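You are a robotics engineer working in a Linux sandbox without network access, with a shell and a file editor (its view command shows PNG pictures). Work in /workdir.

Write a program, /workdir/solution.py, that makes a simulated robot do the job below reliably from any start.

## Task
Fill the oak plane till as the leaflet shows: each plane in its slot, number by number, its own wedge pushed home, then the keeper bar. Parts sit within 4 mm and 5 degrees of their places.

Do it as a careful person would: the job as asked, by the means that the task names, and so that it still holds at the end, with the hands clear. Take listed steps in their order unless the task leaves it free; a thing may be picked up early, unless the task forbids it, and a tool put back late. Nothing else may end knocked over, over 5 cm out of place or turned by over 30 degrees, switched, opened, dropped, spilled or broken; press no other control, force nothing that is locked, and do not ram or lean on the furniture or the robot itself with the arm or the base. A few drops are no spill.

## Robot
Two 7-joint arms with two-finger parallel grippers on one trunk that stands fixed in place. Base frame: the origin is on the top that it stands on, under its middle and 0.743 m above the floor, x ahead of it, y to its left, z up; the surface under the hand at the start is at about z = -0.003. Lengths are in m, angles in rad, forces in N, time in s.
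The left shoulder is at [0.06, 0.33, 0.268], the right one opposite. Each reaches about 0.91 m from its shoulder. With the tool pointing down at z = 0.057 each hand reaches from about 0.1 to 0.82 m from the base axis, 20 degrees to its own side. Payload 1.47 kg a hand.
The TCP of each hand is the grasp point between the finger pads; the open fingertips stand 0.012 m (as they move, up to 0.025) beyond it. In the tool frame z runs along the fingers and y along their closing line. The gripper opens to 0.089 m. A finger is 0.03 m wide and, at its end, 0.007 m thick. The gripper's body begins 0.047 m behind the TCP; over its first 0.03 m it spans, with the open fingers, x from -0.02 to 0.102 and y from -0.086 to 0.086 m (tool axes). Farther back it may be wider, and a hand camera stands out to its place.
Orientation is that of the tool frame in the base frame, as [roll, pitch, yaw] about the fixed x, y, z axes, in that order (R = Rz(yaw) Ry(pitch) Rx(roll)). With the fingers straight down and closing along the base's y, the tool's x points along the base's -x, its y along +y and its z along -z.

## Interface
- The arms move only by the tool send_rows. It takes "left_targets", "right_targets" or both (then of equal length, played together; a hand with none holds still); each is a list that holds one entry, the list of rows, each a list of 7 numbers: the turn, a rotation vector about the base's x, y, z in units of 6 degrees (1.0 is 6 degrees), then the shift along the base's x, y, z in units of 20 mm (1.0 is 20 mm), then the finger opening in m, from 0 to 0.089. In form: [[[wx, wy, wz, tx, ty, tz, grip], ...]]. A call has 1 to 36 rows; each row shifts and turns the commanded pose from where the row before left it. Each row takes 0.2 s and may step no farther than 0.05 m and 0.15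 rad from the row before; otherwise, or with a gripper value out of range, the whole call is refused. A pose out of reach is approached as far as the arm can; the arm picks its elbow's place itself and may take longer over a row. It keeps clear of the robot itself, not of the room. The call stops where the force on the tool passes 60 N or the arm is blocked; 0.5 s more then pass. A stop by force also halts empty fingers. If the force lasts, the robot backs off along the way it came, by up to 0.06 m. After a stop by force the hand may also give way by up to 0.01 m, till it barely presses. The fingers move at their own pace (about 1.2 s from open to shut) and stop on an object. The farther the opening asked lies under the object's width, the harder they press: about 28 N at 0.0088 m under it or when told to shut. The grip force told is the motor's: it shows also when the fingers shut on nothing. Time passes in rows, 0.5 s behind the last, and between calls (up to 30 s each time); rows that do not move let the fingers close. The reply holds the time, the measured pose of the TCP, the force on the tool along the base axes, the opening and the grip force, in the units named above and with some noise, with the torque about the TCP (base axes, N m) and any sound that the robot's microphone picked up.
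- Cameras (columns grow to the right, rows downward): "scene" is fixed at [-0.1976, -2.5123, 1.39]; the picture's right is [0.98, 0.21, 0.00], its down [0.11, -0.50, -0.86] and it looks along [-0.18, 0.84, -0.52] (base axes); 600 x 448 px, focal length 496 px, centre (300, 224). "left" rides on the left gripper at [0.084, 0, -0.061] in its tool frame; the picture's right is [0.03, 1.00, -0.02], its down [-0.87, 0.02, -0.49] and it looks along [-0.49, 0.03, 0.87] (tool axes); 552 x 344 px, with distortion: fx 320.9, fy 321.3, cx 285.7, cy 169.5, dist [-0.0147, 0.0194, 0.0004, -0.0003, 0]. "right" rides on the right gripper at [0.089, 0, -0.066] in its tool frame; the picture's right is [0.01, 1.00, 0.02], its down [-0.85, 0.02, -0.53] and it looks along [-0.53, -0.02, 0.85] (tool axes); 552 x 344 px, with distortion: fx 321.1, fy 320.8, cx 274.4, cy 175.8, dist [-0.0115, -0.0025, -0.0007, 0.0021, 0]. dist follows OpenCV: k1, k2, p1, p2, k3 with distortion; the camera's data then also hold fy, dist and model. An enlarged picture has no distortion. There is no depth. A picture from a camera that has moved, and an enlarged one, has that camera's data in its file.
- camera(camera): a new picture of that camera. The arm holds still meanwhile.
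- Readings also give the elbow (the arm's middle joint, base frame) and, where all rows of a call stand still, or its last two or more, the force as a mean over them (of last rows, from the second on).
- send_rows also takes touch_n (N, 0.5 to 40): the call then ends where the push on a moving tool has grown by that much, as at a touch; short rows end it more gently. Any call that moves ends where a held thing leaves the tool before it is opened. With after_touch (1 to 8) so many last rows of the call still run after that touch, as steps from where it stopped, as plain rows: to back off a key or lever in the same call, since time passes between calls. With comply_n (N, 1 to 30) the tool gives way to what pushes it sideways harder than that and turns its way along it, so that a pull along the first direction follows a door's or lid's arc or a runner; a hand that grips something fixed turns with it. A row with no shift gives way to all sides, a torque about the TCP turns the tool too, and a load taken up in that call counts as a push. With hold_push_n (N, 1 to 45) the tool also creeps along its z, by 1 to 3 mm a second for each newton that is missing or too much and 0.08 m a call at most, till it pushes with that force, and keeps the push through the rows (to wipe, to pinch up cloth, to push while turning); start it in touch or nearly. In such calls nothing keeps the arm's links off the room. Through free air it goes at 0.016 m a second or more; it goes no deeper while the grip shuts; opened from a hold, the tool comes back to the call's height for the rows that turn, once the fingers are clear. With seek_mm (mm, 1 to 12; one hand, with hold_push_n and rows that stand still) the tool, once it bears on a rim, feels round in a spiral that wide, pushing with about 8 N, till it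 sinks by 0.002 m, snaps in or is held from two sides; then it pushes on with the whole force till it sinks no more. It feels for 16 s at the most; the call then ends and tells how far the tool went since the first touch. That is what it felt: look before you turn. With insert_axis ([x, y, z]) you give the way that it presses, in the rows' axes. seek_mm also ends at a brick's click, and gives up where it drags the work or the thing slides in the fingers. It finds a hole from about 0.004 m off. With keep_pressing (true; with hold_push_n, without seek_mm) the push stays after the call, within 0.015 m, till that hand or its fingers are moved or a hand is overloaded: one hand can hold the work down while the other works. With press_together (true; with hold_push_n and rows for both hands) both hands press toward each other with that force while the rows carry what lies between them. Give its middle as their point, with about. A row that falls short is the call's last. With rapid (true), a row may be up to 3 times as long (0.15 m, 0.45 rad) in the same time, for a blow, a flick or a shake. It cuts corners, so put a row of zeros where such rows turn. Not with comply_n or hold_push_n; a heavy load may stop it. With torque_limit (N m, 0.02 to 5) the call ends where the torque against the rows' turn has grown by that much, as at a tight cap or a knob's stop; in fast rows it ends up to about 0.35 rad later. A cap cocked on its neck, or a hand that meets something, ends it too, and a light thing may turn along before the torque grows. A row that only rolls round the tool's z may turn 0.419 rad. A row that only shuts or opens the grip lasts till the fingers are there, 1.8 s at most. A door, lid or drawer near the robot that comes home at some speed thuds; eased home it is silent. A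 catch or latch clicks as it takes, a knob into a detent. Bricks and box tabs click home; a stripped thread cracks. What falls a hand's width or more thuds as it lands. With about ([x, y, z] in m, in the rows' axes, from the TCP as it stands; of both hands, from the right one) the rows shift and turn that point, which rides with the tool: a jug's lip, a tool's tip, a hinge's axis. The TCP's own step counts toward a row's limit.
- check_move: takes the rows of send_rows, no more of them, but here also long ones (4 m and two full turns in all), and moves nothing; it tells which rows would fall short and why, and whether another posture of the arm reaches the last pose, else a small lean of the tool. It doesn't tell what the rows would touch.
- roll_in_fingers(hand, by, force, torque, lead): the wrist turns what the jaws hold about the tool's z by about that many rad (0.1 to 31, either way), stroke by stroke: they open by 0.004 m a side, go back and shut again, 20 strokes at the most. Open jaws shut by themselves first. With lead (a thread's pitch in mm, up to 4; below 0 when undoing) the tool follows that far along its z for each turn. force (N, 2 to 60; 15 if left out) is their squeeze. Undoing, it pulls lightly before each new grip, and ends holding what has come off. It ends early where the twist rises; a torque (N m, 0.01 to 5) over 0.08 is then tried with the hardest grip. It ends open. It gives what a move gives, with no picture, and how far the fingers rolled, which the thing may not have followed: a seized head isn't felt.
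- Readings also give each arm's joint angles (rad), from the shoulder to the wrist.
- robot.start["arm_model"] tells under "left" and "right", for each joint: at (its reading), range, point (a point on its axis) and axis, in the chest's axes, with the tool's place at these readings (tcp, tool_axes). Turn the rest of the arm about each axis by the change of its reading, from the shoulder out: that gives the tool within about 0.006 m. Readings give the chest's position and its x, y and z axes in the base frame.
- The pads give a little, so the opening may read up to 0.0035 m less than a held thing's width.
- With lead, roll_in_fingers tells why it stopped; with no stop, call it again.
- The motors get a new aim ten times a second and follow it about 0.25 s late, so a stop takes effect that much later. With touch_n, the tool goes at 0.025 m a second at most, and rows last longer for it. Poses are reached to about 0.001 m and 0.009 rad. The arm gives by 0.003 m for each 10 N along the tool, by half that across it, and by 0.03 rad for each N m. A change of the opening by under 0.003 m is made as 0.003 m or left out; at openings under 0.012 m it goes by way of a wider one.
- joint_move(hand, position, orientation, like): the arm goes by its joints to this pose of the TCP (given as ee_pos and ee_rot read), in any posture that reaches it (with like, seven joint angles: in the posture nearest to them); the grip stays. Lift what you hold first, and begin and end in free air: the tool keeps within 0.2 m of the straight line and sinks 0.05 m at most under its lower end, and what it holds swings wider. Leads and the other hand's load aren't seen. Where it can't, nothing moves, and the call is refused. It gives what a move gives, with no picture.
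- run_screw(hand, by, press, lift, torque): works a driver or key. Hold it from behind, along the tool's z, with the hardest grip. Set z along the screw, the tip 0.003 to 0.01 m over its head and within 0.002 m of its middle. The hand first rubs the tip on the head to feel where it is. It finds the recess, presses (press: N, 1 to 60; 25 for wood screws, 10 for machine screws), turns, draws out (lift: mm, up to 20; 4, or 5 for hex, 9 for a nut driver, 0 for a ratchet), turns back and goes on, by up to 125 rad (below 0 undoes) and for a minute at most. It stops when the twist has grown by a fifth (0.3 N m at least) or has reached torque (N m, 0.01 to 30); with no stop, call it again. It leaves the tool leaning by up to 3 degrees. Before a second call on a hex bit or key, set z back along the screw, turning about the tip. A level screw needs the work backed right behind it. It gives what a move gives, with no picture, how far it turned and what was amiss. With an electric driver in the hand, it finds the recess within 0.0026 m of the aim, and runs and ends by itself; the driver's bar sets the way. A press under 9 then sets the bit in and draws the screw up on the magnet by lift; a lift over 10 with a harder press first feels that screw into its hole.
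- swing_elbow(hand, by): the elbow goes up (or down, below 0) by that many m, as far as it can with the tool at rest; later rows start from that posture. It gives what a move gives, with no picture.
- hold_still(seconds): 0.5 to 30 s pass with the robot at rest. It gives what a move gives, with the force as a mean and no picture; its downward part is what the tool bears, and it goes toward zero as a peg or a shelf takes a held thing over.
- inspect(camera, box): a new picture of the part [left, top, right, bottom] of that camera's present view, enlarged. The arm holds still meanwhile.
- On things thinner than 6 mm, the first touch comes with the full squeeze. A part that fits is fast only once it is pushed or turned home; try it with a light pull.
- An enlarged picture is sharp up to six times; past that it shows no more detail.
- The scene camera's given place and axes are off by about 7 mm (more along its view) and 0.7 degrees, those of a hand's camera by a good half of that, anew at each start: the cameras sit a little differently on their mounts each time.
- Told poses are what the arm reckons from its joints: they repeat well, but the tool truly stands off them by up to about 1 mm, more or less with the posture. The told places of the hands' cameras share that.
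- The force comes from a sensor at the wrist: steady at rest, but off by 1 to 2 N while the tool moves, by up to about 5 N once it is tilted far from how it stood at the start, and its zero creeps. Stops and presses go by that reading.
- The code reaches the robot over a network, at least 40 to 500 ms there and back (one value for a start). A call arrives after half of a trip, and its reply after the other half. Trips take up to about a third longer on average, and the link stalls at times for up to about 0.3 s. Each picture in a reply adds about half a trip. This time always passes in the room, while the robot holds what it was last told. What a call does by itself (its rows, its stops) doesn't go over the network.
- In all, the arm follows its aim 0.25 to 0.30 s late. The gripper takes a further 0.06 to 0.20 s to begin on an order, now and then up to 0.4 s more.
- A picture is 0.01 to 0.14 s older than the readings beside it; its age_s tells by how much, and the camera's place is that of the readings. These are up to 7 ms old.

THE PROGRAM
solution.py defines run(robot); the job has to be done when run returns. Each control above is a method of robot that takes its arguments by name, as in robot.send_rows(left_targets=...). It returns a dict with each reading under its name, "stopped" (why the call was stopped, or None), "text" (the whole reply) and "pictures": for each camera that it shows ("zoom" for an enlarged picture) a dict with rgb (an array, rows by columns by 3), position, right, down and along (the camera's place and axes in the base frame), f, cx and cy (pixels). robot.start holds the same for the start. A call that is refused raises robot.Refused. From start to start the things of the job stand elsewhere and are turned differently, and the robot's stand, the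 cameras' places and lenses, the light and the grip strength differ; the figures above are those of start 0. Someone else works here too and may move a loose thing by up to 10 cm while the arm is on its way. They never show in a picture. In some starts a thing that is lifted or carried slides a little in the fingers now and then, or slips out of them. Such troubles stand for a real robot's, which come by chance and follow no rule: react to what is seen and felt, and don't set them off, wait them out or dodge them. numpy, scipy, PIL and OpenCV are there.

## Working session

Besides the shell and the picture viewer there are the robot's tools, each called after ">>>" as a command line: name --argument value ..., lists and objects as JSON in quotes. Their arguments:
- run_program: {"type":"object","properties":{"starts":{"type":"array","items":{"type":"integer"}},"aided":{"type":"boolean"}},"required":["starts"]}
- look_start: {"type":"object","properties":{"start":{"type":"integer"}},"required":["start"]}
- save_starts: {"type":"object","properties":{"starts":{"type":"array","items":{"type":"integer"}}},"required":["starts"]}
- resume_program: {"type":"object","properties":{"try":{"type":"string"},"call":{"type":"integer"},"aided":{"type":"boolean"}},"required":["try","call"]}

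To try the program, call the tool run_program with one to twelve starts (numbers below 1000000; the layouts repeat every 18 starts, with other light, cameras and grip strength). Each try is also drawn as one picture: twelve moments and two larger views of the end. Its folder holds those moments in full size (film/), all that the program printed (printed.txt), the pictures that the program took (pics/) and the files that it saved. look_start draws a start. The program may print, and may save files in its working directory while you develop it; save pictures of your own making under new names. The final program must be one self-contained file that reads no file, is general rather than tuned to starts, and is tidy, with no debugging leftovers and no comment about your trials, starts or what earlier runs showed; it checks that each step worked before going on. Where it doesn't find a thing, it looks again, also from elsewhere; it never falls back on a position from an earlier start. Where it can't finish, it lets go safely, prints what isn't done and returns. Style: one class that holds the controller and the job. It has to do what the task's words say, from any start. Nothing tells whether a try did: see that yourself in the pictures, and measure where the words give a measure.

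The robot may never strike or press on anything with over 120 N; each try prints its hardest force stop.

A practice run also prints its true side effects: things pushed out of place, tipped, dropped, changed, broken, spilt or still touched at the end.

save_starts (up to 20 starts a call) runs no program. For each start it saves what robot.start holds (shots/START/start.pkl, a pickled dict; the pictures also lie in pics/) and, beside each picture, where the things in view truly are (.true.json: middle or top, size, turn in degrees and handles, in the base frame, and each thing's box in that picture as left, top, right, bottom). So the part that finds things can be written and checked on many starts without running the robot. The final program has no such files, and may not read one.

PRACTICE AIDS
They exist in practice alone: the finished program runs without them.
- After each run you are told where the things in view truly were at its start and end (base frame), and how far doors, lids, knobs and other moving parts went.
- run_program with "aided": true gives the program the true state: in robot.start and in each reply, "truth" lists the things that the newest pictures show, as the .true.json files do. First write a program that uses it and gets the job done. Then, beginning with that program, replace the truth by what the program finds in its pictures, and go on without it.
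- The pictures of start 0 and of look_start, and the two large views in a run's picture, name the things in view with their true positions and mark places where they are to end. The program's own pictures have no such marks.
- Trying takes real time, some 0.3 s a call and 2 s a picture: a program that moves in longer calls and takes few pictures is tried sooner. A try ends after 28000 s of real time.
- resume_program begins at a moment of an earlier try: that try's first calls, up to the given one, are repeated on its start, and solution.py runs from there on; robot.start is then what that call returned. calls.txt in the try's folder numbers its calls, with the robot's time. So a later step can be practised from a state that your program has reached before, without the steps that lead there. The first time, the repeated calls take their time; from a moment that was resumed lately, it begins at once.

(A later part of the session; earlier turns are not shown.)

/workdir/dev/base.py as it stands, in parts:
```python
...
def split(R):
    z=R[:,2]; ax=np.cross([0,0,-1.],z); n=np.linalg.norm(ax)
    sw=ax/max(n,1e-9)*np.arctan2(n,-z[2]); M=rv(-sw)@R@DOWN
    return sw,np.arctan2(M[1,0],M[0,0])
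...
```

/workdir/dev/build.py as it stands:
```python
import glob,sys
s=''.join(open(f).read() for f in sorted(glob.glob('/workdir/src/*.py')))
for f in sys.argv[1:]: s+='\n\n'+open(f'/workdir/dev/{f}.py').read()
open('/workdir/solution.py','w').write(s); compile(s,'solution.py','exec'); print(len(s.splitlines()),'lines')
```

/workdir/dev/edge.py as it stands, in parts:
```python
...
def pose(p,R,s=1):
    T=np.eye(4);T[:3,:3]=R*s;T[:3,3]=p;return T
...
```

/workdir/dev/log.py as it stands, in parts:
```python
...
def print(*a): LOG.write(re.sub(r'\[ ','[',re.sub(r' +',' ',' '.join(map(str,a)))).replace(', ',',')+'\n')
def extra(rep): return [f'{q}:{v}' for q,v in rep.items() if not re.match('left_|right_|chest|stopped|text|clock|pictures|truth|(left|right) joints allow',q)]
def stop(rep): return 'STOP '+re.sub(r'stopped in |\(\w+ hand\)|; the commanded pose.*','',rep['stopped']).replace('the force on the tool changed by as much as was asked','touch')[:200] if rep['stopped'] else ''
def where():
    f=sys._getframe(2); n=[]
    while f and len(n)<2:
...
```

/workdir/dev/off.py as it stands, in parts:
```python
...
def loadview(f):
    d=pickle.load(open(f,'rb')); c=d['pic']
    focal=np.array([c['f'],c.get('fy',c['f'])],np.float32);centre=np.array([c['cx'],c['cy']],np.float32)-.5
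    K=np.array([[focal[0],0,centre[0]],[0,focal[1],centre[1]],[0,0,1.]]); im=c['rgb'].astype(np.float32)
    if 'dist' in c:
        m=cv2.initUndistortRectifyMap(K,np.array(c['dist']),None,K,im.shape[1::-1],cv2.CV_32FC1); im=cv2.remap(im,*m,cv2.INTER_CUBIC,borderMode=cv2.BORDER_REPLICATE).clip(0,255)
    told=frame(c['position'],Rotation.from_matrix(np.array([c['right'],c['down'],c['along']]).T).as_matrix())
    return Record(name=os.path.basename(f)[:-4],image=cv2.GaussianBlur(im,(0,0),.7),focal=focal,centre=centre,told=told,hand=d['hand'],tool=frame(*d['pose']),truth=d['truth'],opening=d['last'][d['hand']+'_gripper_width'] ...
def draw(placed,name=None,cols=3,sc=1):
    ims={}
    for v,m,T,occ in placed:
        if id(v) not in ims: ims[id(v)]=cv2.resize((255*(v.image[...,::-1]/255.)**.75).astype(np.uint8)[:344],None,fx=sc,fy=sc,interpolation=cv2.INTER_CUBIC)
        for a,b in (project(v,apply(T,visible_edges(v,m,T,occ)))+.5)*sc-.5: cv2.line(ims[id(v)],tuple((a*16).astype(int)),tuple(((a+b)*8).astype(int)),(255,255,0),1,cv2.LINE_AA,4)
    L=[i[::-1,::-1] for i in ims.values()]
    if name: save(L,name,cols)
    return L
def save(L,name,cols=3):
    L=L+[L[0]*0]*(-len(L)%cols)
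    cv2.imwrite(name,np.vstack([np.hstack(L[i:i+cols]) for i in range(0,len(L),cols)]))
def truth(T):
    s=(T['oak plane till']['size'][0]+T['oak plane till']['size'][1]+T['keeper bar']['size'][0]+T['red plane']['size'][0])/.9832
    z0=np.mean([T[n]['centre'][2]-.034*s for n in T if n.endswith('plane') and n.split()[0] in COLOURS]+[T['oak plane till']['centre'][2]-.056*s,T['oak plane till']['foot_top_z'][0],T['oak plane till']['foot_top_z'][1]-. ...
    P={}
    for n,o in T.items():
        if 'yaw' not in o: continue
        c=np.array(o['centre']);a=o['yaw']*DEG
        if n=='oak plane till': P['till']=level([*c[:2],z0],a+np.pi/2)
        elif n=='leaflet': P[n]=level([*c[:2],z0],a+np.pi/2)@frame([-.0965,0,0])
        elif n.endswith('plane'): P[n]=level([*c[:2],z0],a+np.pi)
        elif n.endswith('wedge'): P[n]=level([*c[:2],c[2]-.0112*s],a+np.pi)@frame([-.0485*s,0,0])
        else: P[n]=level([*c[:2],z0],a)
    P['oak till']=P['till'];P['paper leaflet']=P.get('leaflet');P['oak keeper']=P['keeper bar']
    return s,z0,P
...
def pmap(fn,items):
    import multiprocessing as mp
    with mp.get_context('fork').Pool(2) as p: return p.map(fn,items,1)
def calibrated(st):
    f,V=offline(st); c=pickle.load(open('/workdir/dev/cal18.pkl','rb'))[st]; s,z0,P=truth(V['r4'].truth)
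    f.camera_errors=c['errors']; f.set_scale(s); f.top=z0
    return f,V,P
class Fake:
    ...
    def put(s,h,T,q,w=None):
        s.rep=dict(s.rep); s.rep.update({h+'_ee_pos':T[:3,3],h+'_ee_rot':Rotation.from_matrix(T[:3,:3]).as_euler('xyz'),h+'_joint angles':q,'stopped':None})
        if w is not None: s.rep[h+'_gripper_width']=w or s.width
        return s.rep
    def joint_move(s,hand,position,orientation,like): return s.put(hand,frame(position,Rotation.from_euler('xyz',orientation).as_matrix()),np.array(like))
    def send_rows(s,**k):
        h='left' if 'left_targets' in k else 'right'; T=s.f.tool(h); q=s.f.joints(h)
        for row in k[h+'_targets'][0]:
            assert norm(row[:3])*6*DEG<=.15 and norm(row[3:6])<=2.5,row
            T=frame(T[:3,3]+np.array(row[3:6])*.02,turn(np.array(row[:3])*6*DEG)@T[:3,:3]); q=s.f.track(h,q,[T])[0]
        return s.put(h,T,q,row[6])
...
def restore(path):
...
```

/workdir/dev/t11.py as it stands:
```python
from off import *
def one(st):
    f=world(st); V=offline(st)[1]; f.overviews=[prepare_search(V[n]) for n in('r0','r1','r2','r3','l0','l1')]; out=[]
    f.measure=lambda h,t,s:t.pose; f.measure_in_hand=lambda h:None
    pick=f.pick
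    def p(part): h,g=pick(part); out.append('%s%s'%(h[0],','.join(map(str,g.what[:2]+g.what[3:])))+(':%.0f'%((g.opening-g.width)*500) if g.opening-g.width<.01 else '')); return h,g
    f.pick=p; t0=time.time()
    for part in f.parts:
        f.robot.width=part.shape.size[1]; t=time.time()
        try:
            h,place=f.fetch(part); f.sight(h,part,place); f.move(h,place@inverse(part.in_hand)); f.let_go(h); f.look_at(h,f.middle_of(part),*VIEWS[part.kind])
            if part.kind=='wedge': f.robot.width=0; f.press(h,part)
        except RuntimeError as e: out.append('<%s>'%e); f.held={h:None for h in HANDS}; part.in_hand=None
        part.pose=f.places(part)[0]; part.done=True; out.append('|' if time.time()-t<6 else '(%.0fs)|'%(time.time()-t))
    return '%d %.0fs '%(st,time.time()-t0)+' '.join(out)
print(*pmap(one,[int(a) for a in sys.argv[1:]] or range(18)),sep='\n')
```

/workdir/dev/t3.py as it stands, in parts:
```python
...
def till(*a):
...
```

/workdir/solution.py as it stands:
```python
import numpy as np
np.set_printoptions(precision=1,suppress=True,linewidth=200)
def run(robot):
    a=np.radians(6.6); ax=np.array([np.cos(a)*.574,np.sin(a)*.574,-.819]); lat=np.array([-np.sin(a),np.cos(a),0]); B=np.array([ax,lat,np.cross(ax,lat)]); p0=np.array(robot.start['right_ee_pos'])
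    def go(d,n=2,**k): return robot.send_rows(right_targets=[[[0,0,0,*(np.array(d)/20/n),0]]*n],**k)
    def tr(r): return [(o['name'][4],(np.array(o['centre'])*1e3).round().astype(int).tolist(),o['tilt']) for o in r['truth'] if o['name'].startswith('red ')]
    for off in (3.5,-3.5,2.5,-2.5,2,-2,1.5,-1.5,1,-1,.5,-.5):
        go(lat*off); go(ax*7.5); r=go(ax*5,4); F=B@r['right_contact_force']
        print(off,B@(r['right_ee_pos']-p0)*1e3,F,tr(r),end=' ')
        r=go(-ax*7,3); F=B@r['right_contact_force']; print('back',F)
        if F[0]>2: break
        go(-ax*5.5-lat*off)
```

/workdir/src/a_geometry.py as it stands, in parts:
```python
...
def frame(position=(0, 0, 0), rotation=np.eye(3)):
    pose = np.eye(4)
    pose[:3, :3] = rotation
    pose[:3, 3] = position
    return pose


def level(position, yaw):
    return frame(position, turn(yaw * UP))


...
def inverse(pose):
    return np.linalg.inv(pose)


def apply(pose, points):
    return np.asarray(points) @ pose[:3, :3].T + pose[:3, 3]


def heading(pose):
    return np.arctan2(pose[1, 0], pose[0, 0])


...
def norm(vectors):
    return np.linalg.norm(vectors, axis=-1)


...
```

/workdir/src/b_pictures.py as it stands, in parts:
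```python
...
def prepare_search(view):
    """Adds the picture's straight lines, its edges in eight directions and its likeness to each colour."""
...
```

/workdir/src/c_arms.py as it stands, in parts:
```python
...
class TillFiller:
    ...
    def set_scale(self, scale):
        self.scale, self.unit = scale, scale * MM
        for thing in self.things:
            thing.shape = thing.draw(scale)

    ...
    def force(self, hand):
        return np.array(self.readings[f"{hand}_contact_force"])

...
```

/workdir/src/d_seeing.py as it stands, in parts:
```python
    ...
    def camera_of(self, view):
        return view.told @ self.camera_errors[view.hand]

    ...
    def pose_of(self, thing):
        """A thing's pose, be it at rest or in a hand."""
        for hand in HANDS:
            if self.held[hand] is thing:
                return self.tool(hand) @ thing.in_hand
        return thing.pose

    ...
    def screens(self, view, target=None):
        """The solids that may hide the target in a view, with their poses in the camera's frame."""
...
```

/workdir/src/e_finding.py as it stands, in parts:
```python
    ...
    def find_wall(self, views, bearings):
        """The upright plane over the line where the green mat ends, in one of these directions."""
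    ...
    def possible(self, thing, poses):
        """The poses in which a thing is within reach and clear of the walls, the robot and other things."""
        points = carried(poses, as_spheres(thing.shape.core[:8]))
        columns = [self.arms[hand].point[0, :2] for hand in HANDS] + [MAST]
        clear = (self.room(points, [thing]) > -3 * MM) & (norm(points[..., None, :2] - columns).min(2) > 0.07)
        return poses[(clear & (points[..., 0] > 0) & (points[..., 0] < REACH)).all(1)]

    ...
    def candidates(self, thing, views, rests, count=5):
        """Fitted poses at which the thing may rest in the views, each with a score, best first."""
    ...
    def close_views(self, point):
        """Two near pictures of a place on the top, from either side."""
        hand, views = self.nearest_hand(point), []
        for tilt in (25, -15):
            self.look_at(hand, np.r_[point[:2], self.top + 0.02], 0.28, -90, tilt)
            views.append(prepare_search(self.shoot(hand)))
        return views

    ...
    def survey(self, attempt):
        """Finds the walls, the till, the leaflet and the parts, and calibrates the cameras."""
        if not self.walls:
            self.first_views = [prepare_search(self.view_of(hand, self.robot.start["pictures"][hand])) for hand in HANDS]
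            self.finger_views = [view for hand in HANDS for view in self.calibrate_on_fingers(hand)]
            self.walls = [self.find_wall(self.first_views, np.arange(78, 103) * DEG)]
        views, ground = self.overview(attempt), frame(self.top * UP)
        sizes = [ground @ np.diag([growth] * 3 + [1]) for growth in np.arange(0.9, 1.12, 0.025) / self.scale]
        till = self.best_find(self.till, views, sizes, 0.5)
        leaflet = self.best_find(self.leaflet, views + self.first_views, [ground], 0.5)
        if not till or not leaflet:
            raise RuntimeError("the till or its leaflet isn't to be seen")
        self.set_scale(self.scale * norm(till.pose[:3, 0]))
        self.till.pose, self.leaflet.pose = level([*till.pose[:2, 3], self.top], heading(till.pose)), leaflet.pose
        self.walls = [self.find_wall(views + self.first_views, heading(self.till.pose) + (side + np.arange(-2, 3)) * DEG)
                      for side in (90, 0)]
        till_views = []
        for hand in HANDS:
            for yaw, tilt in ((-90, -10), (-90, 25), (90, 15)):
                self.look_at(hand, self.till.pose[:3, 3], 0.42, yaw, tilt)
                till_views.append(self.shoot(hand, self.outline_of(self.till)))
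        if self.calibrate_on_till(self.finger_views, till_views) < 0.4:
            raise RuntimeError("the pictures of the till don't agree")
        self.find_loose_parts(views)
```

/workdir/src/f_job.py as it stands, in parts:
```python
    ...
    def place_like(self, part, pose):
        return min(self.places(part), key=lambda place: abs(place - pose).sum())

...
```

View /workdir/start0/pics/000_scene.png

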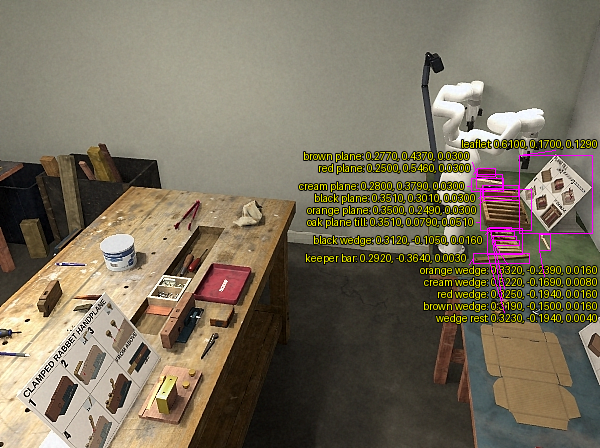

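```bash
cd /workdir/dev && time timeout 550 python3 t11.py; cat > /tmp/a.py <<'E'
import sys; sys.path.insert(0,'/workdir/dev')
from off import *
def one(st):
    f,V,P=calibrated(st); f.top=-.003
    views=[prepare_search(V[n]) for n in('ls','rs','r0','r1','r2','r3','l0','l1','l3') if n in V]; T=P['till']
    f.walls=[f.find_wall(views[:2],np.arange(78,103)*DEG)]
    L=f.candidates(f.leaflet,views,[frame(f.top*UP)])
    rel=inverse(T)@P['leaflet']
    return '%d true %s rel %s %.0f '%(st,P['leaflet'][:2,3],rel[:2,3],heading(rel)/DEG)+' '.join('%s %.0f %.2f'%(l.pose[:2,3],heading(l.pose)/DEG,l.score) for l in L[:2 if st not in (15,17) else 5])
print(*pmap(one,range(18)),sep='\n')
E
python3 /tmp/a.py
```

```text
0 3s l0,0,3 | l0,0,0:4 | l0,0,0:3 | l0,0,0 | l0,0,0 | r4,40,3 | l4,30,3 | r4,30,3:4 | l4,40,3 | r4,10,3 | r0,0,0 |
1 2s l0,0,0 | l0,0,0 | l0,0,0 | l0,0,0 | l0,0,3 | r4,20,3 | l4,50,3 | r4,20,3 | l4,30,3 | r4,50,3 | r0,0,0 |
2 2s l0,0,0 | l0,0,0 | l0,0,0 | l0,0,0 | l0,0,0 | r4,40,3:5 | r4,50,3 | l4,20,3 | l4,50,3 | r4,20,3 | r0,0,0 |
3 2s l0,0,0 | l0,0,0 | l0,0,3:5 | l0,0,0 | l0,0,3 | l4,20,3 | <there is no way to hold the orange wedge> | r4,20,3 | l4,40,3 | r4,10,3 | r0,0,3 |
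4 2s l0,0,3 | l0,0,0 | l0,0,0 | l0,0,0 | l0,0,0 | r4,50,3 | r4,30,3 | r4,40,3 | r4,30,3 | r4,50,3 | r0,0,0 |
5 3s l0,0,0 | l0,0,0 | l12,0,0:3 | l0,0,0 | l0,0,3 | l4,20,3 | r4,10,3:5 | r4,30,3 | l4,20,3 | l4,30,3 | r0,0,0 |
6 5s l0,0,0:3 | l0,0,0 | l0,0,0 | r0,0,0 | l-24,0,0 | r4,-20,0 r4,50,3 | r4,-20,3 r4,50,3 | r4,-10,0 r4,50,3 | r4,-20,0 r4,50,3 | r4,-20,3 r4,50,3 | r0,0,0 |
7 3s l-24,0,3 | l0,0,0 | l0,0,0 | l0,0,0 | l0,0,0 | l4,30,3 | r4,50,3 | r4,50,3 | l4,40,3 | r4,10,3 | r0,0,0 |
8 3s l0,0,0:5 | l0,0,0 | l12,0,0 | l0,0,0 | l0,0,0:5 | l4,10,3 | l4,50,3 | r4,-20,3 r4,50,3 | l4,20,3 | r4,20,3 | r-20,0,0 |
9 3s l0,0,3 | l0,-15,0 | l0,0,0 | l0,0,0 | l0,0,0 | l4,20,3 | r4,10,3 | r4,-10,3 r4,40,3 | l4,30,3 | l4,50,3 | r20,0,0 |
10 3s l0,0,3:3 | l-24,-15,0 | l0,0,0 | l0,0,0 | l0,0,0 | l4,30,3 | r4,20,3 | r4,50,3 | r4,10,3 | r4,10,3 | r0,0,0 |
11 3s l-36,0,0 | l0,0,0:4 | l0,0,0 | l24,0,0 | l0,0,3 | l4,20,3 | l4,40,3 | r4,-10,0 r4,50,3 | l4,20,3 | r4,10,3 | r0,0,3 |
12 3s l0,0,0 | l0,0,0 | l0,0,0 | l0,0,3:3 | l0,0,0 | r4,10,3 <the right arm has no free way> | r4,50,3:3 | r4,50,3 | l4,40,3 | r4,40,3 | r0,0,0 |
13 3s l0,0,3:3 | l0,0,0 | l0,0,0 | l0,0,3 | l0,0,3 | r4,-10,0 r4,50,3 | l4,20,3 | r4,40,3:4 | l4,20,3 | l4,10,3 | r0,0,0 |
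14 3s l0,0,0 | l0,0,0:5 | l0,0,3 | l0,0,3 | l0,-15,0 | r4,50,3 | r4,50,3 | r4,50,3 | r4,50,0 r4,50,3 | r4,40,3 | r0,0,0 |
15 4s l0,0,0 | l0,0,0 | l0,0,0 | l0,-15,0 | l0,0,0 | r4,-10,3 r4,50,3 | l4,40,3 | r4,50,3 | l4,20,3 | l4,30,3 | r0,0,0 |
16 2s l0,0,3 | l12,0,0 | l0,0,0 | l0,0,0 | l-12,0,0 | l4,50,3 <the left hand can't get at the head of the black wedge> | r4,40,3 <the right arm has no free way> | r4,30,3 <the right arm has no free way> | r4,50,3 | r4,50,3 | r0,0,3 |
17 3s l0,0,0:3 | l0,0,3 | l0,0,0 | l0,0,0:3 | l0,0,0 | r4,50,3 | l4,50,3:3 | r4,-20,3 r4,20,3 | l4,10,3 | l4,30,3 | r0,0,0 |
0 true [0.52 0.15] rel [0.17 0.07] 10 [0.52 0.15] 12 0.92 [0.52 0.17] 12 0.77
1 true [0.49 0.04] rel [ 0.15 -0.02] -6 [0.49 0.04] -10 0.87 [0.5  0.05] -10 0.78
2 true [0.47 0.13] rel [0.15 0.04] 8 [0.47 0.13] 14 0.86 [0.66 0.18] -166 0.79
3 true [0.49 0.05] rel [0.15 0.02] 1 [0.49 0.05] -1 0.83 [0.49 0.04] -1 0.74
4 true [0.5  0.21] rel [0.15 0.04] 6 [0.5  0.21] 1 0.95 [0.69 0.21] -179 0.86
5 true [0.5  0.01] rel [ 0.19 -0.  ] -4 [0.5  0.01] -1 1.01 [0.89 0.46] -177 0.84
6 true [ 0.48 -0.11] rel [ 0.17 -0.03] 6 [ 0.48 -0.11] 7 1.00 [ 0.68 -0.08] -173 0.82
7 true [0.53 0.01] rel [ 0.18 -0.08] -1 [0.53 0.01] -1 0.89 [ 0.53 -0.  ] -1 0.84
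8 true [0.5 0.1] rel [0.18 0.08] 4 [0.51 0.1 ] 5 0.92 [0.7  0.12] -175 0.81
9 true [0.5  0.11] rel [0.18 0.09] -8 [0.5  0.11] -8 0.93 [0.51 0.13] -8 0.81
10 true [ 0.53 -0.04] rel [ 0.17 -0.06] -3 [ 0.54 -0.04] 3 0.88 [ 0.73 -0.03] -177 0.75
11 true [0.49 0.06] rel [ 0.2 -0. ] 0 [0.49 0.06] 3 0.97 [0.68 0.07] -177 0.77
12 true [0.47 0.07] rel [ 0.15 -0.05] -0 [0.48 0.07] -2 1.01 [0.48 0.06] -2 0.87
13 true [0.52 0.01] rel [0.18 0.04] -2 [0.52 0.01] -7 0.91 [0.52 0.02] -7 0.80
14 true [0.52 0.1 ] rel [0.17 0.03] 0 [0.52 0.1 ] 6 0.98 [0.52 0.09] 6 0.86
15 true [ 0.5  -0.03] rel [ 0.17 -0.06] -1 [0.7  0.46] 6 0.90 [0.69 0.51] 6 0.88 [0.89 0.48] -174 0.87 [0.89 0.47] -174 0.84 [0.7  0.48] 6 0.83
16 true [0.5  0.28] rel [0.19 0.02] 3 [0.5  0.28] 10 0.90 [0.67 0.65] 7 0.78
17 true [ 0.46 -0.01] rel [0.17 0.  ] 4 [ 0.66 -0.42] -6 0.82 [ 0.85 -0.43] 174 0.81 [ 0.85 -0.45] 174 0.80 [ 0.66 -0.41] -6 0.80 [ 0.46 -0.01] -2 0.79
real	0m34.980s
user	1m4.496s
sys	0m0.824s
```

```bash
cd /workdir && python3 - <<'E'
import re
p='src/e_finding.py'; s=open(p).read()
s=s.replace('''        """The poses in which a thing is within reach and clear of the walls, the robot and other things."""
''','''        """The poses in which a thing is within reach and clear of the walls, the robot and other things."""
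        if thing is self.leaflet:
            poses = poses[(poses[:, 0, 0] > 0) & (norm(poses[:, :3, 3] - self.till.pose[:3, 3]) < 0.35)]
''')
s=s.replace('''        leaflet = self.best_find(self.leaflet, views + self.first_views, [ground], 0.5)
        if not till or not leaflet:
            raise RuntimeError("the till or its leaflet isn't to be seen")
        self.set_scale(self.scale * norm(till.pose[:3, 0]))
        self.till.pose, self.leaflet.pose = level([*till.pose[:2, 3], self.top], heading(till.pose)), leaflet.pose
''','''        if not till:
            raise RuntimeError("the till isn't to be seen")
        self.set_scale(self.scale * norm(till.pose[:3, 0]))
        self.till.pose = level([*till.pose[:2, 3], self.top], heading(till.pose))
        leaflet = self.best_find(self.leaflet, views + self.first_views, [ground], 0.5)
        if not leaflet:
            raise RuntimeError("the till's leaflet isn't to be seen")
        self.leaflet.pose = leaflet.pose
''')
open(p,'w').write(s)
E
cat > dev/log.py <<'E'
import pickle,time,sys,traceback
np.set_printoptions(precision=1,suppress=True,linewidth=220)
import builtins,re
LOG=open('log.txt','w',buffering=1)
def log(*a): LOG.write(re.sub(r'\[ ','[',re.sub(r' +',' ',' '.join(map(str,a)))).replace(', ',',')+'\n')
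def print(*a): log('!!',*a); builtins.print('#%d'%CUR[0].robot.n,*a)
CUR=[None]
NAMES={'oak plane till':'oak till','leaflet':'paper leaflet','keeper bar':'oak keeper'}
def extra(rep): return [f'{q}:{v}' for q,v in rep.items() if not re.match('left_|right_|chest|stopped|text|clock|pictures|truth|(left|right) joints allow',q)]
def stop(rep): return 'STOP '+re.sub(r'stopped in |\(\w+ hand\)|; the commanded pose.*','',rep['stopped']).replace('the force on the tool changed by as much as was asked','touch')[:200] if rep['stopped'] else ''
def where(k=2):
    f=sys._getframe(2); n=[]
    while f and len(n)<k:
        if f.f_code.co_name not in('send','glide','follow','move','travel','run','<module>','call','<lambda>','<listcomp>','<genexpr>') and f.f_code.co_name not in n: n.append(f.f_code.co_name)
        f=f.f_back
    return '<'.join(n)
def six(T): return np.r_[T[:3,3]*1e3,Rotation.from_matrix(T[:3,:3]).as_euler('xyz',degrees=True)]
class Spy:
    def __init__(s,r): s.r=r; s.start=r.start; s.Refused=r.Refused; s.n=0; s.truth={}; s.note(r.start)
    def note(s,rep):
        for o in rep.get('truth',[]):
            name=NAMES.get(o['name'],o['name']); p=s.truth.get(name)
            if p and 'centre' in p and 'centre' in o and (np.abs(np.subtract(p['centre'],o['centre'])).max()>.0015 or p.get('tilt')!=o.get('tilt')): log('  TRUE' if any(t and t.name==name for t in s.f.held.values()) else '  MOVED',name,o['centre'],o.get('yaw'),o.get('tilt'),o['foot_top_z'],'by',np.subtract(o['centre'],p['centre'])*1e3)
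            s.truth[name]=dict(o,n=s.n)
    def __getattr__(s,k):
        def call(**a):
            try: rep=getattr(s.r,k)(**a)
            except s.Refused as e: s.n+=1; log('#%d'%s.n,k,'REFUSED',e); raise
            s.n+=1
            if k=='send_rows':
                h='left' if 'left_targets' in a else 'right'
                log('#%d %.0fs'%(s.n,rep['clock']),h[0],where(),len(a[h+'_targets'][0]),{q:v for q,v in a.items() if 'targets' not in q and 'axis' not in q} or '',np.array(rep[h+'_ee_pos'])*1e3,np.degrees(rep[h+'_ee_rot']),'F',rep[h+'_contact_force'],'M',rep[h+'_wrist_torque'],'g %.1f %.0f'%(rep[h+'_gripper_width']*1e3,rep[h+'_grip_force']),stop(rep),*extra(rep))
            elif k=='joint_move': log('#%d %.0fs'%(s.n,rep['clock']),a['hand'][0],'swing',where(),np.array(rep[a['hand']+'_ee_pos'])*1e3,'dq %.2f'%abs(np.subtract(rep[a['hand']+'_joint angles'],a['like'])).max(),'F',rep[a['hand']+'_contact_force'],'g %.1f'%(rep[a['hand']+'_gripper_width']*1e3),stop(rep),*extra(rep))
            elif k not in('camera','inspect'): log('#%d'%s.n,k,rep['stopped'])
            s.note(rep); return rep
        return call
class Logged(TillFiller):
    def __init__(s,robot): super().__init__(Spy(robot)); s.robot.f=s; CUR[0]=s; s.fits=[]
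    def shoot(s,*a,**k):
        v=super().shoot(*a,**k); v.n=s.robot.n; s.fits=[]; return v
    def state(s):
        return dict(errors=s.camera_errors,scale=s.scale,top=s.top,walls=s.walls,poses={t.name:t.pose for t in s.things},in_hand={t.name:t.in_hand for t in s.things},done={t.name:t.done for t in s.things},near={t.name:t.near for t in s.things},
                    held={h:t and t.name for h,t in s.held.items()},mounts=s.mounts,readings={k:v for k,v in s.readings.items() if k not in('pictures','text','truth')},truth=dict(s.robot.truth),openings=dict(s.openings),aims=dict(s.aims))
    def keep(s,name,views,state=None,**k):
        pack=[dict({q:x for q,x in vars(v).items() if q in('focal','centre','told','hand','tool','opening','n')},jpg=cv2.imencode('.jpg',v.image.round().astype(np.uint8),[cv2.IMWRITE_JPEG_QUALITY,97,cv2.IMWRITE_JPEG_SAMPLING_FACTOR,cv2.IMWRITE_JPEG_SAMPLING_FACTOR_444])[1]) for v in views]
        pickle.dump(dict(views=pack,state=state or s.state(),**k),open(name+'.pkl','wb'))
    def error(s,thing,pose):
        o=s.robot.truth.get(thing.name)
        if not o or pose is None: return ''
        return 'ERR%s %s %.1f'%('' if o['n']==s.robot.n else '(old)',(apply(pose,thing.shape.middle)-o['centre'])@level([0,0,0],heading(pose))[:3,:3]*1e3,(heading(pose)/DEG-o.get('yaw',0)-90*(thing.kind in('till','leaflet'))-180*(thing.kind in('plane','wedge'))+(90 if thing.kind=='keeper' else 180))%(180 if thing.kind=='keeper' else 360)-(90 if thing.kind=='keeper' else 180))
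    def fit(s,thing,guess,views,spread,pivot=None,*a,**k):
        r=super().fit(thing,guess,views,spread,pivot,*a,**k); s.fits.append((r,thing,guess,views,spread,pivot,a,k)); return r
    def show(s,tag,state,pose=None):
        if not s.fits: return
        r,thing,guess,views,spread,pivot,a,k=max(s.fits,key=lambda f:f[0].share+(pose is not None and np.allclose(f[0].pose,pose,atol=2e-4)))
        name='f%04d_%s'%(views[-1].n,thing.name.replace(' ','_'))
        log('   fit',name,tag,'share %.2f of %.0f'%(r.share,r.amount),'at',six(r.pose),'change',six(inverse(guess@frame(thing.shape.middle))@r.pose@frame(thing.shape.middle)),s.error(thing,r.pose))
        s.keep(name,views,state,thing=thing.name,guess=guess,spread=spread,pivot=pivot,result=r.pose,args=(a,k),tag=tag,truth=dict(s.robot.truth)); s.fits=[]
    def measure(s,*a,**k):
        st=s.state()
        try: return super().measure(*a,**k)
        finally: s.show(where(1),st)
    def measure_in_hand(s,hand):
        st=s.state(); part=s.held[hand]
        try: return super().measure_in_hand(hand)
        finally: s.show('in_hand',st,s.pose_of(part))
    def inspect_seat(s,hand,part):
        st=s.state(); r=super().inspect_seat(hand,part); s.show('seat',st)
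        if r: log('   off place',six(inverse(s.place_like(part,part.pose)@frame(part.shape.middle))@part.pose@frame(part.shape.middle)))
        return r
    def best_find(s,thing,views,*a,**k):
        r=super().best_find(thing,views,*a,**k)
        log('   find',thing.name,' '.join('%.2f'%c.score for c in s.last_candidates),r and '-> %.2f (%.2f of %.0f; %.2f) %s %s'%(r.score,r.share,r.amount,r.tint,six(r.pose@np.diag([1/norm(r.pose[:3,0])]*3+[1])),s.error(thing,r.pose)))
        return r
    def candidates(s,*a,**k):
        s.last_candidates=super().candidates(*a,**k); return s.last_candidates
    def find_parts(s,parts,views,*a,**k):
        s.keep('v%04d_%s'%(s.robot.n,parts[0].name.replace(' ','_') if parts else ''),views,parts=[p.name for p in parts],args=(a,k)); return super().find_parts(parts,views,*a,**k)
    def calibrate_on_till(s,a,b):
        s.keep('c%04d'%s.robot.n,a+b); r=super().calibrate_on_till(a,b)
        log('   calibrated %.2f scale %.4f top %.1f'%(r,s.scale,s.top*1e3),*[six(e) for e in s.camera_errors.values()],s.error(s.till,s.till.pose),'walls',[round((s.till.pose[:3,3]@w[:3]-w[3])*1e3) for w in s.walls]); return r
    def overview(s,*a):
        v=super().overview(*a); s.keep('o%04d'%s.robot.n,v+s.first_views); return v
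    def install(s,part,*a):
        log('==',part.name,*a,'#%d'%s.robot.n); s.keep('s%04d'%s.robot.n,[]); return super().install(part,*a)
    def plan_pick(s,*a):
        r=super().plan_pick(*a); log('   grip',r[0],r[1].what,'open %.0f'%((r[1].opening-r[1].width)*1e3)); return r
def run(robot):
    f=Logged(robot)
    try: f.run()
    except Exception: log(traceback.format_exc()); raise
    builtins.print('calls',f.robot.n,'clock %.0f'%f.readings['clock'])
E
cat > dev/see.py <<'E'
"""see.py out cols scale pkl... : draws logged fits / views"""
from off import *
L=[]
for p in sys.argv[4:]:
    f,V,d,by=restore(p); placed=[]
    for v in V:
        if 'result' in d: placed.append((v,by[d['thing']].shape,inverse(f.camera_of(v))@d['result'],f.screens(v,by[d['thing']])))
        else:
            placed.append((v,f.keeper.shape,frame([9,9,9]),[]))
            placed+=[(v,t.shape,inverse(f.camera_of(v))@f.pose_of(t),f.screens(v,t)) for t in f.things if t.pose is not None]
    for im in draw(placed):
        im=np.ascontiguousarray(cv2.resize(im,None,fx=float(sys.argv[3]),fy=float(sys.argv[3]),interpolation=cv2.INTER_AREA)); cv2.putText(im,p.split('/')[-2][:3]+' '+os.path.basename(p)[:-4],(3,12),0,.4,(0,255,255)); L.append(im)
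save(L,sys.argv[1],int(sys.argv[2]))
E
python3 dev/build.py log
```

```text
1612 lines
```

>>> run_program --starts '[1,2,4,7]' --aided true

```text
start 1: the program ran to its end; ended at 499 s after 224 calls; force stops 0; side effects: none; picture: runs/014_start1/film.png
truly, at the start (base frame, m): black plane middle [0.257, 0.421, 0.025], turned 174.0 degrees; black wedge middle [0.341, -0.109, 0.012], turned 172.0 degrees; orange plane middle [0.289, 0.268, 0.025], turned 176.0 degrees; orange wedge middle [0.323, -0.234, 0.012], turned 172.0 degrees; cream plane middle [0.252, 0.485, 0.025], turned 5.0 degrees; cream wedge middle [0.329, -0.192, 0.012], turned 172.0 degrees; red plane middle [0.348, 0.579, 0.025], turned -5.0 degrees; red wedge middle [0.317, -0.275, 0.012], turned 172.0 degrees; brown plane middle [0.284, 0.344, 0.025], turned -171.0 degrees; brown wedge middle [0.335, -0.151, 0.012], turned 172.0 degrees; keeper bar middle [0.282, -0.402, -0.001], turned 136.0 degrees; leaflet middle [0.588, 0.021, 0.125], turned -100.0 degrees; oak plane till middle [0.34, 0.072, 0.046], turned -94.0 degrees; wedge rest middle [0.327, -0.192, 0.0], turned -98.0 degrees
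truly, at the end (base frame, m): black plane middle [0.351, 0.175, 0.045], turned 176.0 degrees; black wedge middle [0.34, 0.176, 0.081], turned 176.0 degrees; orange plane middle [0.347, 0.132, 0.045], turned 176.0 degrees; orange wedge middle [0.323, -0.234, 0.012], turned 172.0 degrees; cream plane middle [0.344, 0.087, 0.045], turned 176.0 degrees; cream wedge middle [0.329, -0.192, 0.012], turned 172.0 degrees; red plane middle [0.34, 0.036, 0.045], turned 176.0 degrees; red wedge middle [0.317, -0.275, 0.012], turned 172.0 degrees; brown plane middle [0.337, -0.021, 0.045], turned 177.0 degrees; brown wedge middle [0.335, -0.151, 0.012], turned 172.0 degrees; keeper bar middle [0.282, -0.402, -0.001], turned 136.0 degrees
#168 Trouble: the left arm didn't get there: it fell short.
#176 Trouble: there is no way to hold the orange wedge.
#184 Trouble: the left arm can't swing there: it found no way there; nothing moved.
#192 Trouble: the left arm can't swing there: it found no way there; nothing moved.
#200 Trouble: the left arm can't swing there: it found no way there; nothing moved.
#208 Trouble: the left arm can't swing there: it found no way there; nothing moved.
#216 Trouble: the left arm can't swing there: it found no way there; nothing moved.
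#224 Trouble: the left arm can't swing there: it found no way there; nothing moved.
#224 Not in place: orange wedge, cream wedge, red wedge, brown wedge, oak keeper.
calls 224 clock 498

start 2: the program did not end by itself; ended at 26 s after 20 calls; force stops 0; side effects: none; picture: runs/014_start2/film.png
truly, at the start (base frame, m): black plane middle [0.209, 0.568, 0.031], turned 27.0 degrees; black wedge middle [0.464, -0.181, 0.01], turned 83.0 degrees; orange plane middle [0.314, 0.324, 0.031], turned 14.0 degrees; orange wedge middle [0.303, -0.107, 0.018], turned 179.0 degrees; cream plane middle [0.324, 0.458, 0.031], turned -178.0 degrees; cream wedge middle [0.3, -0.282, 0.018], turned 179.0 degrees; red plane middle [0.276, 0.243, 0.031], turned 15.0 degrees; red wedge middle [0.301, -0.195, 0.018], turned 179.0 degrees; brown plane middle [0.323, 0.397, 0.031], turned 178.0 degrees; brown wedge middle [0.302, -0.151, 0.018], turned 179.0 degrees; keeper bar middle [0.26, -0.468, 0.005], turned 170.0 degrees; leaflet middle [0.564, 0.154, 0.132], turned -76.0 degrees; oak plane till middle [0.321, 0.072, 0.051], turned -84.0 degrees
truly, at the end (base frame, m): black plane middle [0.209, 0.568, 0.031], turned 27.0 degrees; black wedge middle [0.464, -0.181, 0.01], turned 83.0 degrees; orange plane middle [0.314, 0.324, 0.031], turned 14.0 degrees; orange wedge middle [0.303, -0.107, 0.018], turned 179.0 degrees; cream plane middle [0.324, 0.458, 0.031], turned -178.0 degrees; cream wedge middle [0.3, -0.282, 0.018], turned 179.0 degrees; red plane middle [0.276, 0.243, 0.031], turned 15.0 degrees; red wedge middle [0.301, -0.195, 0.018], turned 179.0 degrees; brown plane middle [0.323, 0.397, 0.031], turned 178.0 degrees; brown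 wedge middle [0.302, -0.151, 0.018], turned 179.0 degrees; keeper bar middle [0.26, -0.468, 0.005], turned 170.0 degrees; leaflet middle [0.564, 0.154, 0.132], turned -76.0 degrees; oak plane till middle [0.321, 0.072, 0.051], turned -84.0 degrees

start 4: the program ran to its end; ended at 1003 s after 349 calls; force stops 0; side effects: none; picture: runs/014_start4/film.png
truly, at the start (base frame, m): black plane middle [0.321, 0.365, 0.026], turned -4.0 degrees; black wedge middle [0.227, -0.14, 0.012], turned 14.0 degrees; orange plane middle [0.409, 0.663, 0.026], turned -144.0 degrees; orange wedge middle [0.197, -0.017, 0.012], turned 14.0 degrees; cream plane middle [0.43, 0.474, 0.026], turned -10.0 degrees; cream wedge middle [0.237, -0.181, 0.012], turned 14.0 degrees; red plane middle [0.36, 0.556, 0.026], turned 173.0 degrees; red wedge middle [0.439, -0.126, 0.005], turned 94.0 degrees; brown plane middle [0.274, 0.449, 0.026], turned 163.0 degrees; brown wedge middle [0.207, -0.058, 0.012], turned 14.0 degrees; keeper bar middle [0.465, -0.332, 0.0], turned -142.0 degrees; oak plane till middle [0.344, 0.184, 0.048], turned -95.0 degrees; leaflet middle [0.596, 0.209, 0.126], turned -89.0 degrees; wedge rest middle [0.215, -0.098, 0.0], turned -76.0 degrees
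truly, at the end (base frame, m): black plane middle [0.357, 0.288, 0.047], turned 175.0 degrees; black wedge middle [0.346, 0.289, 0.084], turned 175.0 degrees; orange plane middle [0.351, 0.245, 0.047], turned 175.0 degrees; orange wedge middle [0.197, -0.017, 0.012], turned 14.0 degrees; cream plane middle [0.349, 0.198, 0.047], turned 175.0 degrees; cream wedge middle [0.237, -0.181, 0.012], turned 14.0 degrees; red plane middle [0.344, 0.146, 0.047], turned 175.0 degrees; red wedge middle [0.439, -0.126, 0.005], turned 94.0 degrees; brown plane middle [0.339, 0.089, 0.047], turned 175.0 degrees; brown wedge middle [0.207, -0.058, 0.012], turned 14.0 degrees; keeper bar middle [0.465, -0.332, 0.0], turned -142.0 degrees
#37 Trouble: the right arm can't swing there: it found no way there; nothing moved.
#212 Trouble: the right arm can't swing there: it found no way there; nothing moved.
#225 Trouble: there is no way to hold the black wedge.
#248 Trouble: the black wedge is nowhere to be seen.
#270 Trouble: the black wedge is nowhere to be seen.
#292 Trouble: the black wedge is nowhere to be seen.
#304 Trouble: there is no way to hold the black wedge.
#326 Trouble: the black wedge is nowhere to be seen.
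#348 Trouble: the black wedge is nowhere to be seen.
#349 Not in place: black wedge, orange wedge, cream wedge, red wedge, brown wedge, oak keeper.
calls 349 clock 1003

start 7: the program ran to its end; ended at 993 s after 425 calls; force stops 0; side effects: none; picture: runs/014_start7/film.png
truly, at the start (base frame, m): black plane middle [0.403, 0.266, 0.023], turned 176.0 degrees; black wedge middle [0.333, -0.236, 0.009], turned -170.0 degrees; orange plane middle [0.454, 0.608, 0.023], turned -175.0 degrees; orange wedge middle [0.477, -0.113, 0.001], turned -125.0 degrees; cream plane middle [0.293, 0.498, 0.023], turned -11.0 degrees; cream wedge middle [0.455, -0.237, 0.001], turned -107.0 degrees; red plane middle [0.404, 0.351, 0.023], turned 3.0 degrees; red wedge middle [0.326, -0.197, 0.009], turned -170.0 degrees; brown plane middle [0.412, 0.421, 0.023], turned -180.0 degrees; brown wedge middle [0.319, -0.157, 0.009], turned -170.0 degrees; keeper bar middle [0.306, -0.373, -0.003], turned 17.0 degrees; leaflet middle [0.63, 0.008, 0.123], turned -91.0 degrees; oak plane till middle [0.35, 0.086, 0.044], turned -90.0 degrees; wedge rest middle [0.323, -0.197, -0.003], turned -80.0 degrees
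truly, at the end (base frame, m): black plane middle [0.352, 0.19, 0.043], turned -180.0 degrees; black wedge middle [0.333, -0.236, 0.009], turned -170.0 degrees; orange plane middle [0.352, 0.148, 0.043], turned -180.0 degrees; orange wedge middle [0.477, -0.113, 0.001], turned -125.0 degrees; cream plane middle [0.354, 0.1, 0.043], turned -180.0 degrees; cream wedge middle [0.455, -0.237, 0.001], turned -107.0 degrees; red plane middle [0.352, 0.048, 0.043], turned 180.0 degrees; red wedge middle [0.326, -0.197, 0.009], turned -170.0 degrees; brown plane middle [0.58, 0.4, 0.023], turned 90.0 degrees; brown wedge middle [0.319, -0.157, 0.009], turned -170.0 degrees; keeper bar middle [0.306, -0.373, -0.003], turned 17.0 degrees
#147 Trouble: the oak till isn't where it was.
#155 Trouble: the brown plane slipped out of the left hand.
#175 Trouble: the oak till isn't where it was.
#289 Trouble: there is no place to set the brown plane down.
#333 Trouble: the brown plane slipped out of the left hand.
#355 Trouble: the oak till isn't where it was.
#385 Trouble: the oak till isn't where it was.
#416 Trouble: the oak till isn't where it was.
#425 Not in place: brown plane, black wedge, orange wedge, cream wedge, red wedge, brown wedge, oak keeper.
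calls 425 clock 993
```

```bash
cd /workdir && tail -25 runs/014_start2/log.txt | cut -c1-200; echo; sed -n '1,/== orange plane/p' runs/014_start1/log.txt | sed 's/ M \[[^]]*\]//' | grep -v "look_at<" | cut -c1-200
```

```text
#5 6s l swing park<look_at [270.2 495.2 480.3] dq 0.01 F [0.2,-0.2,0.0] g 88.7 
#6 8s r swing look_at<overview [350.9 14.4 327. ] dq 0.03 F [-0.4,0.3,-0.3] g 88.7 
#8 10s r swing look_at<overview [350.5 -142.1 326.7] dq 0.02 F [-0.2,0.4,-0.2] g 88.7 
#10 12s r swing look_at<overview [350.4 -298.9 327.2] dq 0.04 F [0.0,0.1,-0.4] g 88.7 
#12 14s r swing look_at<overview [350.2 -456.8 327.6] dq 0.01 F [0.0,0.2,-0.4] g 88.7 
#14 19s r swing park<look_at [270.1 -495. 479.8] dq 0.00 F [0.0,0.1,-0.4] g 88.7 
#15 21s l swing look_at<overview [344.9 478.1 336.1] dq 0.02 F [0.1,0.1,-0.2] g 88.7 
#17 23s l swing look_at<overview [344.6 321.1 335.9] dq 0.01 F [0.3,0.5,-0.5] g 88.7 
#19 25s l swing look_at<overview [345.8 165.3 335.6] dq 0.02 F [0.3,0.1,-0.1] g 88.7 

#5 6s l swing park<look_at [269.8 494.8 480.1] dq 0.01 F [0.0,-0.2,0.1] g 88.8 
#14 19s r swing park<look_at [269.8 -495.1 480.1] dq 0.00 F [0.0,0.0,0.0] g 88.8 
 find oak till 0.77 0.69 0.67 0.66 0.64 -> 0.77 (0.52 of 1248; 0.51) [338.8 71.7 -4.6 0. 0. -3.6] ERR [-1.2 -0.4 1.4] 0.4
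 find paper leaflet 0.83 0.72 0.72 0.71 0.69 -> 0.83 (0.61 of 140; 0.51) [493.5 37.3 -3. 0. 0. -9.9] ERR [0.6 -0.2 4.5] 0.1
#27 51s l swing park<look_at [269.9 495.2 480.8] dq 0.01 F [-0.1,-0.3,-0.1] g 88.8 
 calibrated 0.54 scale 0.9526 top -7.5 [1.5 -0. -3.8 -0.3 0.3 -0.3] [-2.4 2. -2.5 0.1 0. -0.2] ERR [-0.9 1.2 -1.4] 0.4 walls [614,403]
 find black plane 1.00 0.90 0.82 0.78 0.75 -> 1.00 (0.78 of 117; 0.54) [255.6 421.2 -7.6 0. 0. -5.6] ERR [-1.4 0.1 -0.3] 0.4
 find orange plane 1.04 0.98 0.78 0.76 0.75 -> 1.04 (0.78 of 224; 0.56) [288. 268.5 -7.8 0. 0. -3.6] ERR [-1.1 0.5 -0.4] 0.4
 find cream plane 1.00 0.96 0.74 0.70 0.70 -> 1.00 (0.79 of 136; 0.52) [250.8 485.6 -7.5 0. 0. -174.5] ERR [1.1 -0.7 -0.1] 0.5
 find red plane 1.13 1.02 0.84 0.82 0.81 -> 1.13 (0.79 of 77; 0.83) [347.3 579.5 -7.5 0. 0. 174.8] ERR [0.8 -0.4 -0.2] -0.2
 find brown plane 1.03 0.91 0.90 0.79 0.78 -> 1.03 (0.78 of 189; 0.55) [282.7 344.3 -7.5 0. 0. 8.5] ERR [-1.2 0.5 -0.1] -0.5
 find oak keeper 1.11 1.10 0.95 0.94 0.88 -> 1.11 (0.83 of 147; 0.65) [282.3 -401.8 -7.8 0. 0. -44.3] ERR [0. 0.3 -0.1] -0.3
 find black wedge 1.01 0.85 0.77 0.74 0.71 -> 1.01 (0.76 of 112; 0.59) [296.2 -102.6 0.6 0. 0. -8.1] ERR [0.9 0. -0.9] -0.1
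 find orange wedge 0.99 0.81 0.80 0.78 0.76 -> 0.99 (0.68 of 157; 0.68) [277.7 -226.9 0.7 0. 0. -8.5] ERR [0.3 0.4 -0.8] -0.5
 find cream wedge 0.98 0.86 0.82 0.76 0.76 -> 0.98 (0.73 of 153; 0.57) [283.6 -184.5 0.7 0. 0. -8.3] ERR [0.2 0.8 -0.8] -0.3
 find red wedge 1.03 0.87 0.84 0.76 0.74 -> 1.03 (0.74 of 122; 0.67) [271.4 -268.3 0.6 0. 0. -7.7] ERR [0.1 0.5 -0.9] 0.3
 find brown wedge 1.00 0.84 0.78 0.68 0.63 -> 1.00 (0.75 of 124; 0.59) [289.1 -144.2 0.5 0. 0. -7.6] ERR [-0.2 0.6 -1. ] 0.4
 find black wedge 0.96 0.74 0.71 0.65 0.57 -> 0.96 (0.69 of 92; 0.64) [295.5 -101.9 0.6 0. 0. -8.4] ERR [0.2 0.4 -0.9] -0.4
 find orange wedge 0.89 0.75 0.67 0.66 0.66 -> 0.89 (0.64 of 91; 0.60) [277.8 -227.1 0.7 0. 0. -8.3] ERR [0.5 0.3 -0.9] -0.3
 find cream wedge 1.01 0.84 0.75 0.74 0.57 -> 1.01 (0.77 of 99; 0.61) [283.5 -185.7 0.7 0. 0. -8.5] ERR [0.2 -0.5 -0.8] -0.5
 find red wedge 0.93 0.78 0.71 0.66 0.64 -> 0.93 (0.75 of 100; 0.47) [271.5 -267.7 0.7 0. 0. -8.5] ERR [0.1 0.4 -0.8] -0.5
 find brown wedge 0.99 0.76 0.70 0.66 0.65 -> 0.99 (0.68 of 105; 0.72) [289.8 -144.2 0.9 0. 0. -8.6] ERR [0.5 -0.1 -0.6] -0.6
== black plane 0 #39
#40 104s r swing park<plan_pick [269.8 -494.6 480.1] dq 0.01 F [0.0,-0.4,0.1] g 88.8 
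 grip left (12,0,44,0) open 14
#41 106s l set_fingers<pick 1 [270.7 495. 480.5] [179.9 0.2 80. ] F [-0.4,-0.4,-0.1] g 32.9 0 
#42 108s l swing pick<fetch [266.7 419.9 300.1] dq 0.04 F [-0.4,-0.4,0.1] g 32.9 
#43 110s l pick<fetch 7 [267.3 419.7 132.2] [179.9 -0.2 174.5] F [-0.4,-0.3,0.0] g 32.9 0 
 fit f0044_black_plane pick share 0.72 of 32 at [253.2 421. -7.8 0. 0. -5.6] change [-2.3 -0.5 -0.1 0. 0. -0.1] ERR [-3.8 -0.4 -0.4] 0.4
#45 112s l pick<fetch 3 [264.4 419. 97.9] [179.9 -0.1 174.5] F [-0.4,-0.3,0.0] g 32.9 0 
#46 114s l pick<fetch 4 {'touch_n': 6} [264.7 419.4 59.1] [179.9 -0.2 174.5] F [-0.4,-0.2,0.2] g 32.9 0 
#47 116s l set_fingers<pick 1 [264.6 419.4 59.1] [-180. -0.2 174.5] F [-0.1,-0.2,0.2] g 19.1 28 
#48 117s l pick<fetch 5 [264.3 419.2 112.7] [-180. -0.1 174.6] F [0.0,-0.5,-2.7] g 19.1 28 
 TRUE black plane [0.256,0.42,0.078] 175.0 0 [0.046,0.111] by [-1. 0. 53.]
#49 119s l sight<install 5 [264.5 418.9 204.6] [-180. -0.2 174.5] F [-0.4,-0.3,-2.8] g 19.1 28 
 TRUE black plane [0.257,0.42,0.17] 175.0 0 [0.138,0.203] by [1. 0. 92.]
#50 126s l swing sight<install [360.9 173.7 204.2] dq 0.04 F [-0.2,-0.2,-2.5] g 19.1 
 TRUE black plane [0.353,0.174,0.17] 177.0 0 [0.137,0.202] by [96. -246. 0.]
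#51 128s l sight<install 6 [360.5 174.7 118.9] [-179.9 -0.1 176.7] F [-0.3,-0.4,-2.4] g 19.1 28 
 TRUE black plane [0.353,0.175,0.085] 177.0 0 [0.052,0.117] by [0. 1. -85.]
 fit f0052_oak_till sight share 0.85 of 115 at [338.7 72.9 -7.5 0. 0. -3.6] change [-0.4 -0.4 0. 0. 0. 0.1] ERR [-1.3 0.8 -1.4] 0.4
 fit f0053_black_plane in_hand share 0.84 of 18 at [353. 174.6 51.4 -0.1 0.5 -3.3] change [4.1 -0.5 -0.8 -0. 0.6 0.2] ERR [0.3 -0.3 -1.2] -0.3
#54 129s l seat<install 2 {'touch_n': 8} [355.1 174.4 108.9] [-179.9 0.5 176.4] F [-0.2,-0.3,-2.4] g 19.1 28 
 TRUE black plane [0.348,0.175,0.074] 176.0 1 [0.041,0.108] by [-5. 0. -11.]
#55 132s l seat<install 9 {'touch_n': 8} [356.4 174.2 79.2] [-179.9 0.2 176.4] F [0.0,-0.4,-2.2] g 19.1 28 STOP row 9 : touch
 TRUE black plane [0.348,0.175,0.045] 177.0 0 [0.012,0.077] by [0. 0. -29.]
#56 133s l set_fingers<let_go 1 [355.1 174.5 79.1] [-179.9 0.2 176.4] F [-0.4,-0.3,0.1] g 25.5 0 
#57 134s l let_go<install 5 [355.2 175.1 139.1] [-179.9 0.2 176.4] F [-0.3,-0.3,0.0] g 25.5 0 
#59 143s l set_fingers<look_at 1 [347.2 174.5 218.2] [-179.9 -13.2 90.2] F [-0.4,-0.5,0.1] g 88.8 0 
 fit f0060_black_plane seat share 0.87 of 62 at [347.7 175.9 13.5 -0.1 0.8 -3.7] change [-0.1 0.5 -8.1 -0.1 0.8 -0.1] ERR [0.2 0.9 0.9] -0.7
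 off place [-0.1 0.5 1.9 -0.1 0.8 -0.1]
== orange plane 0 #60
```

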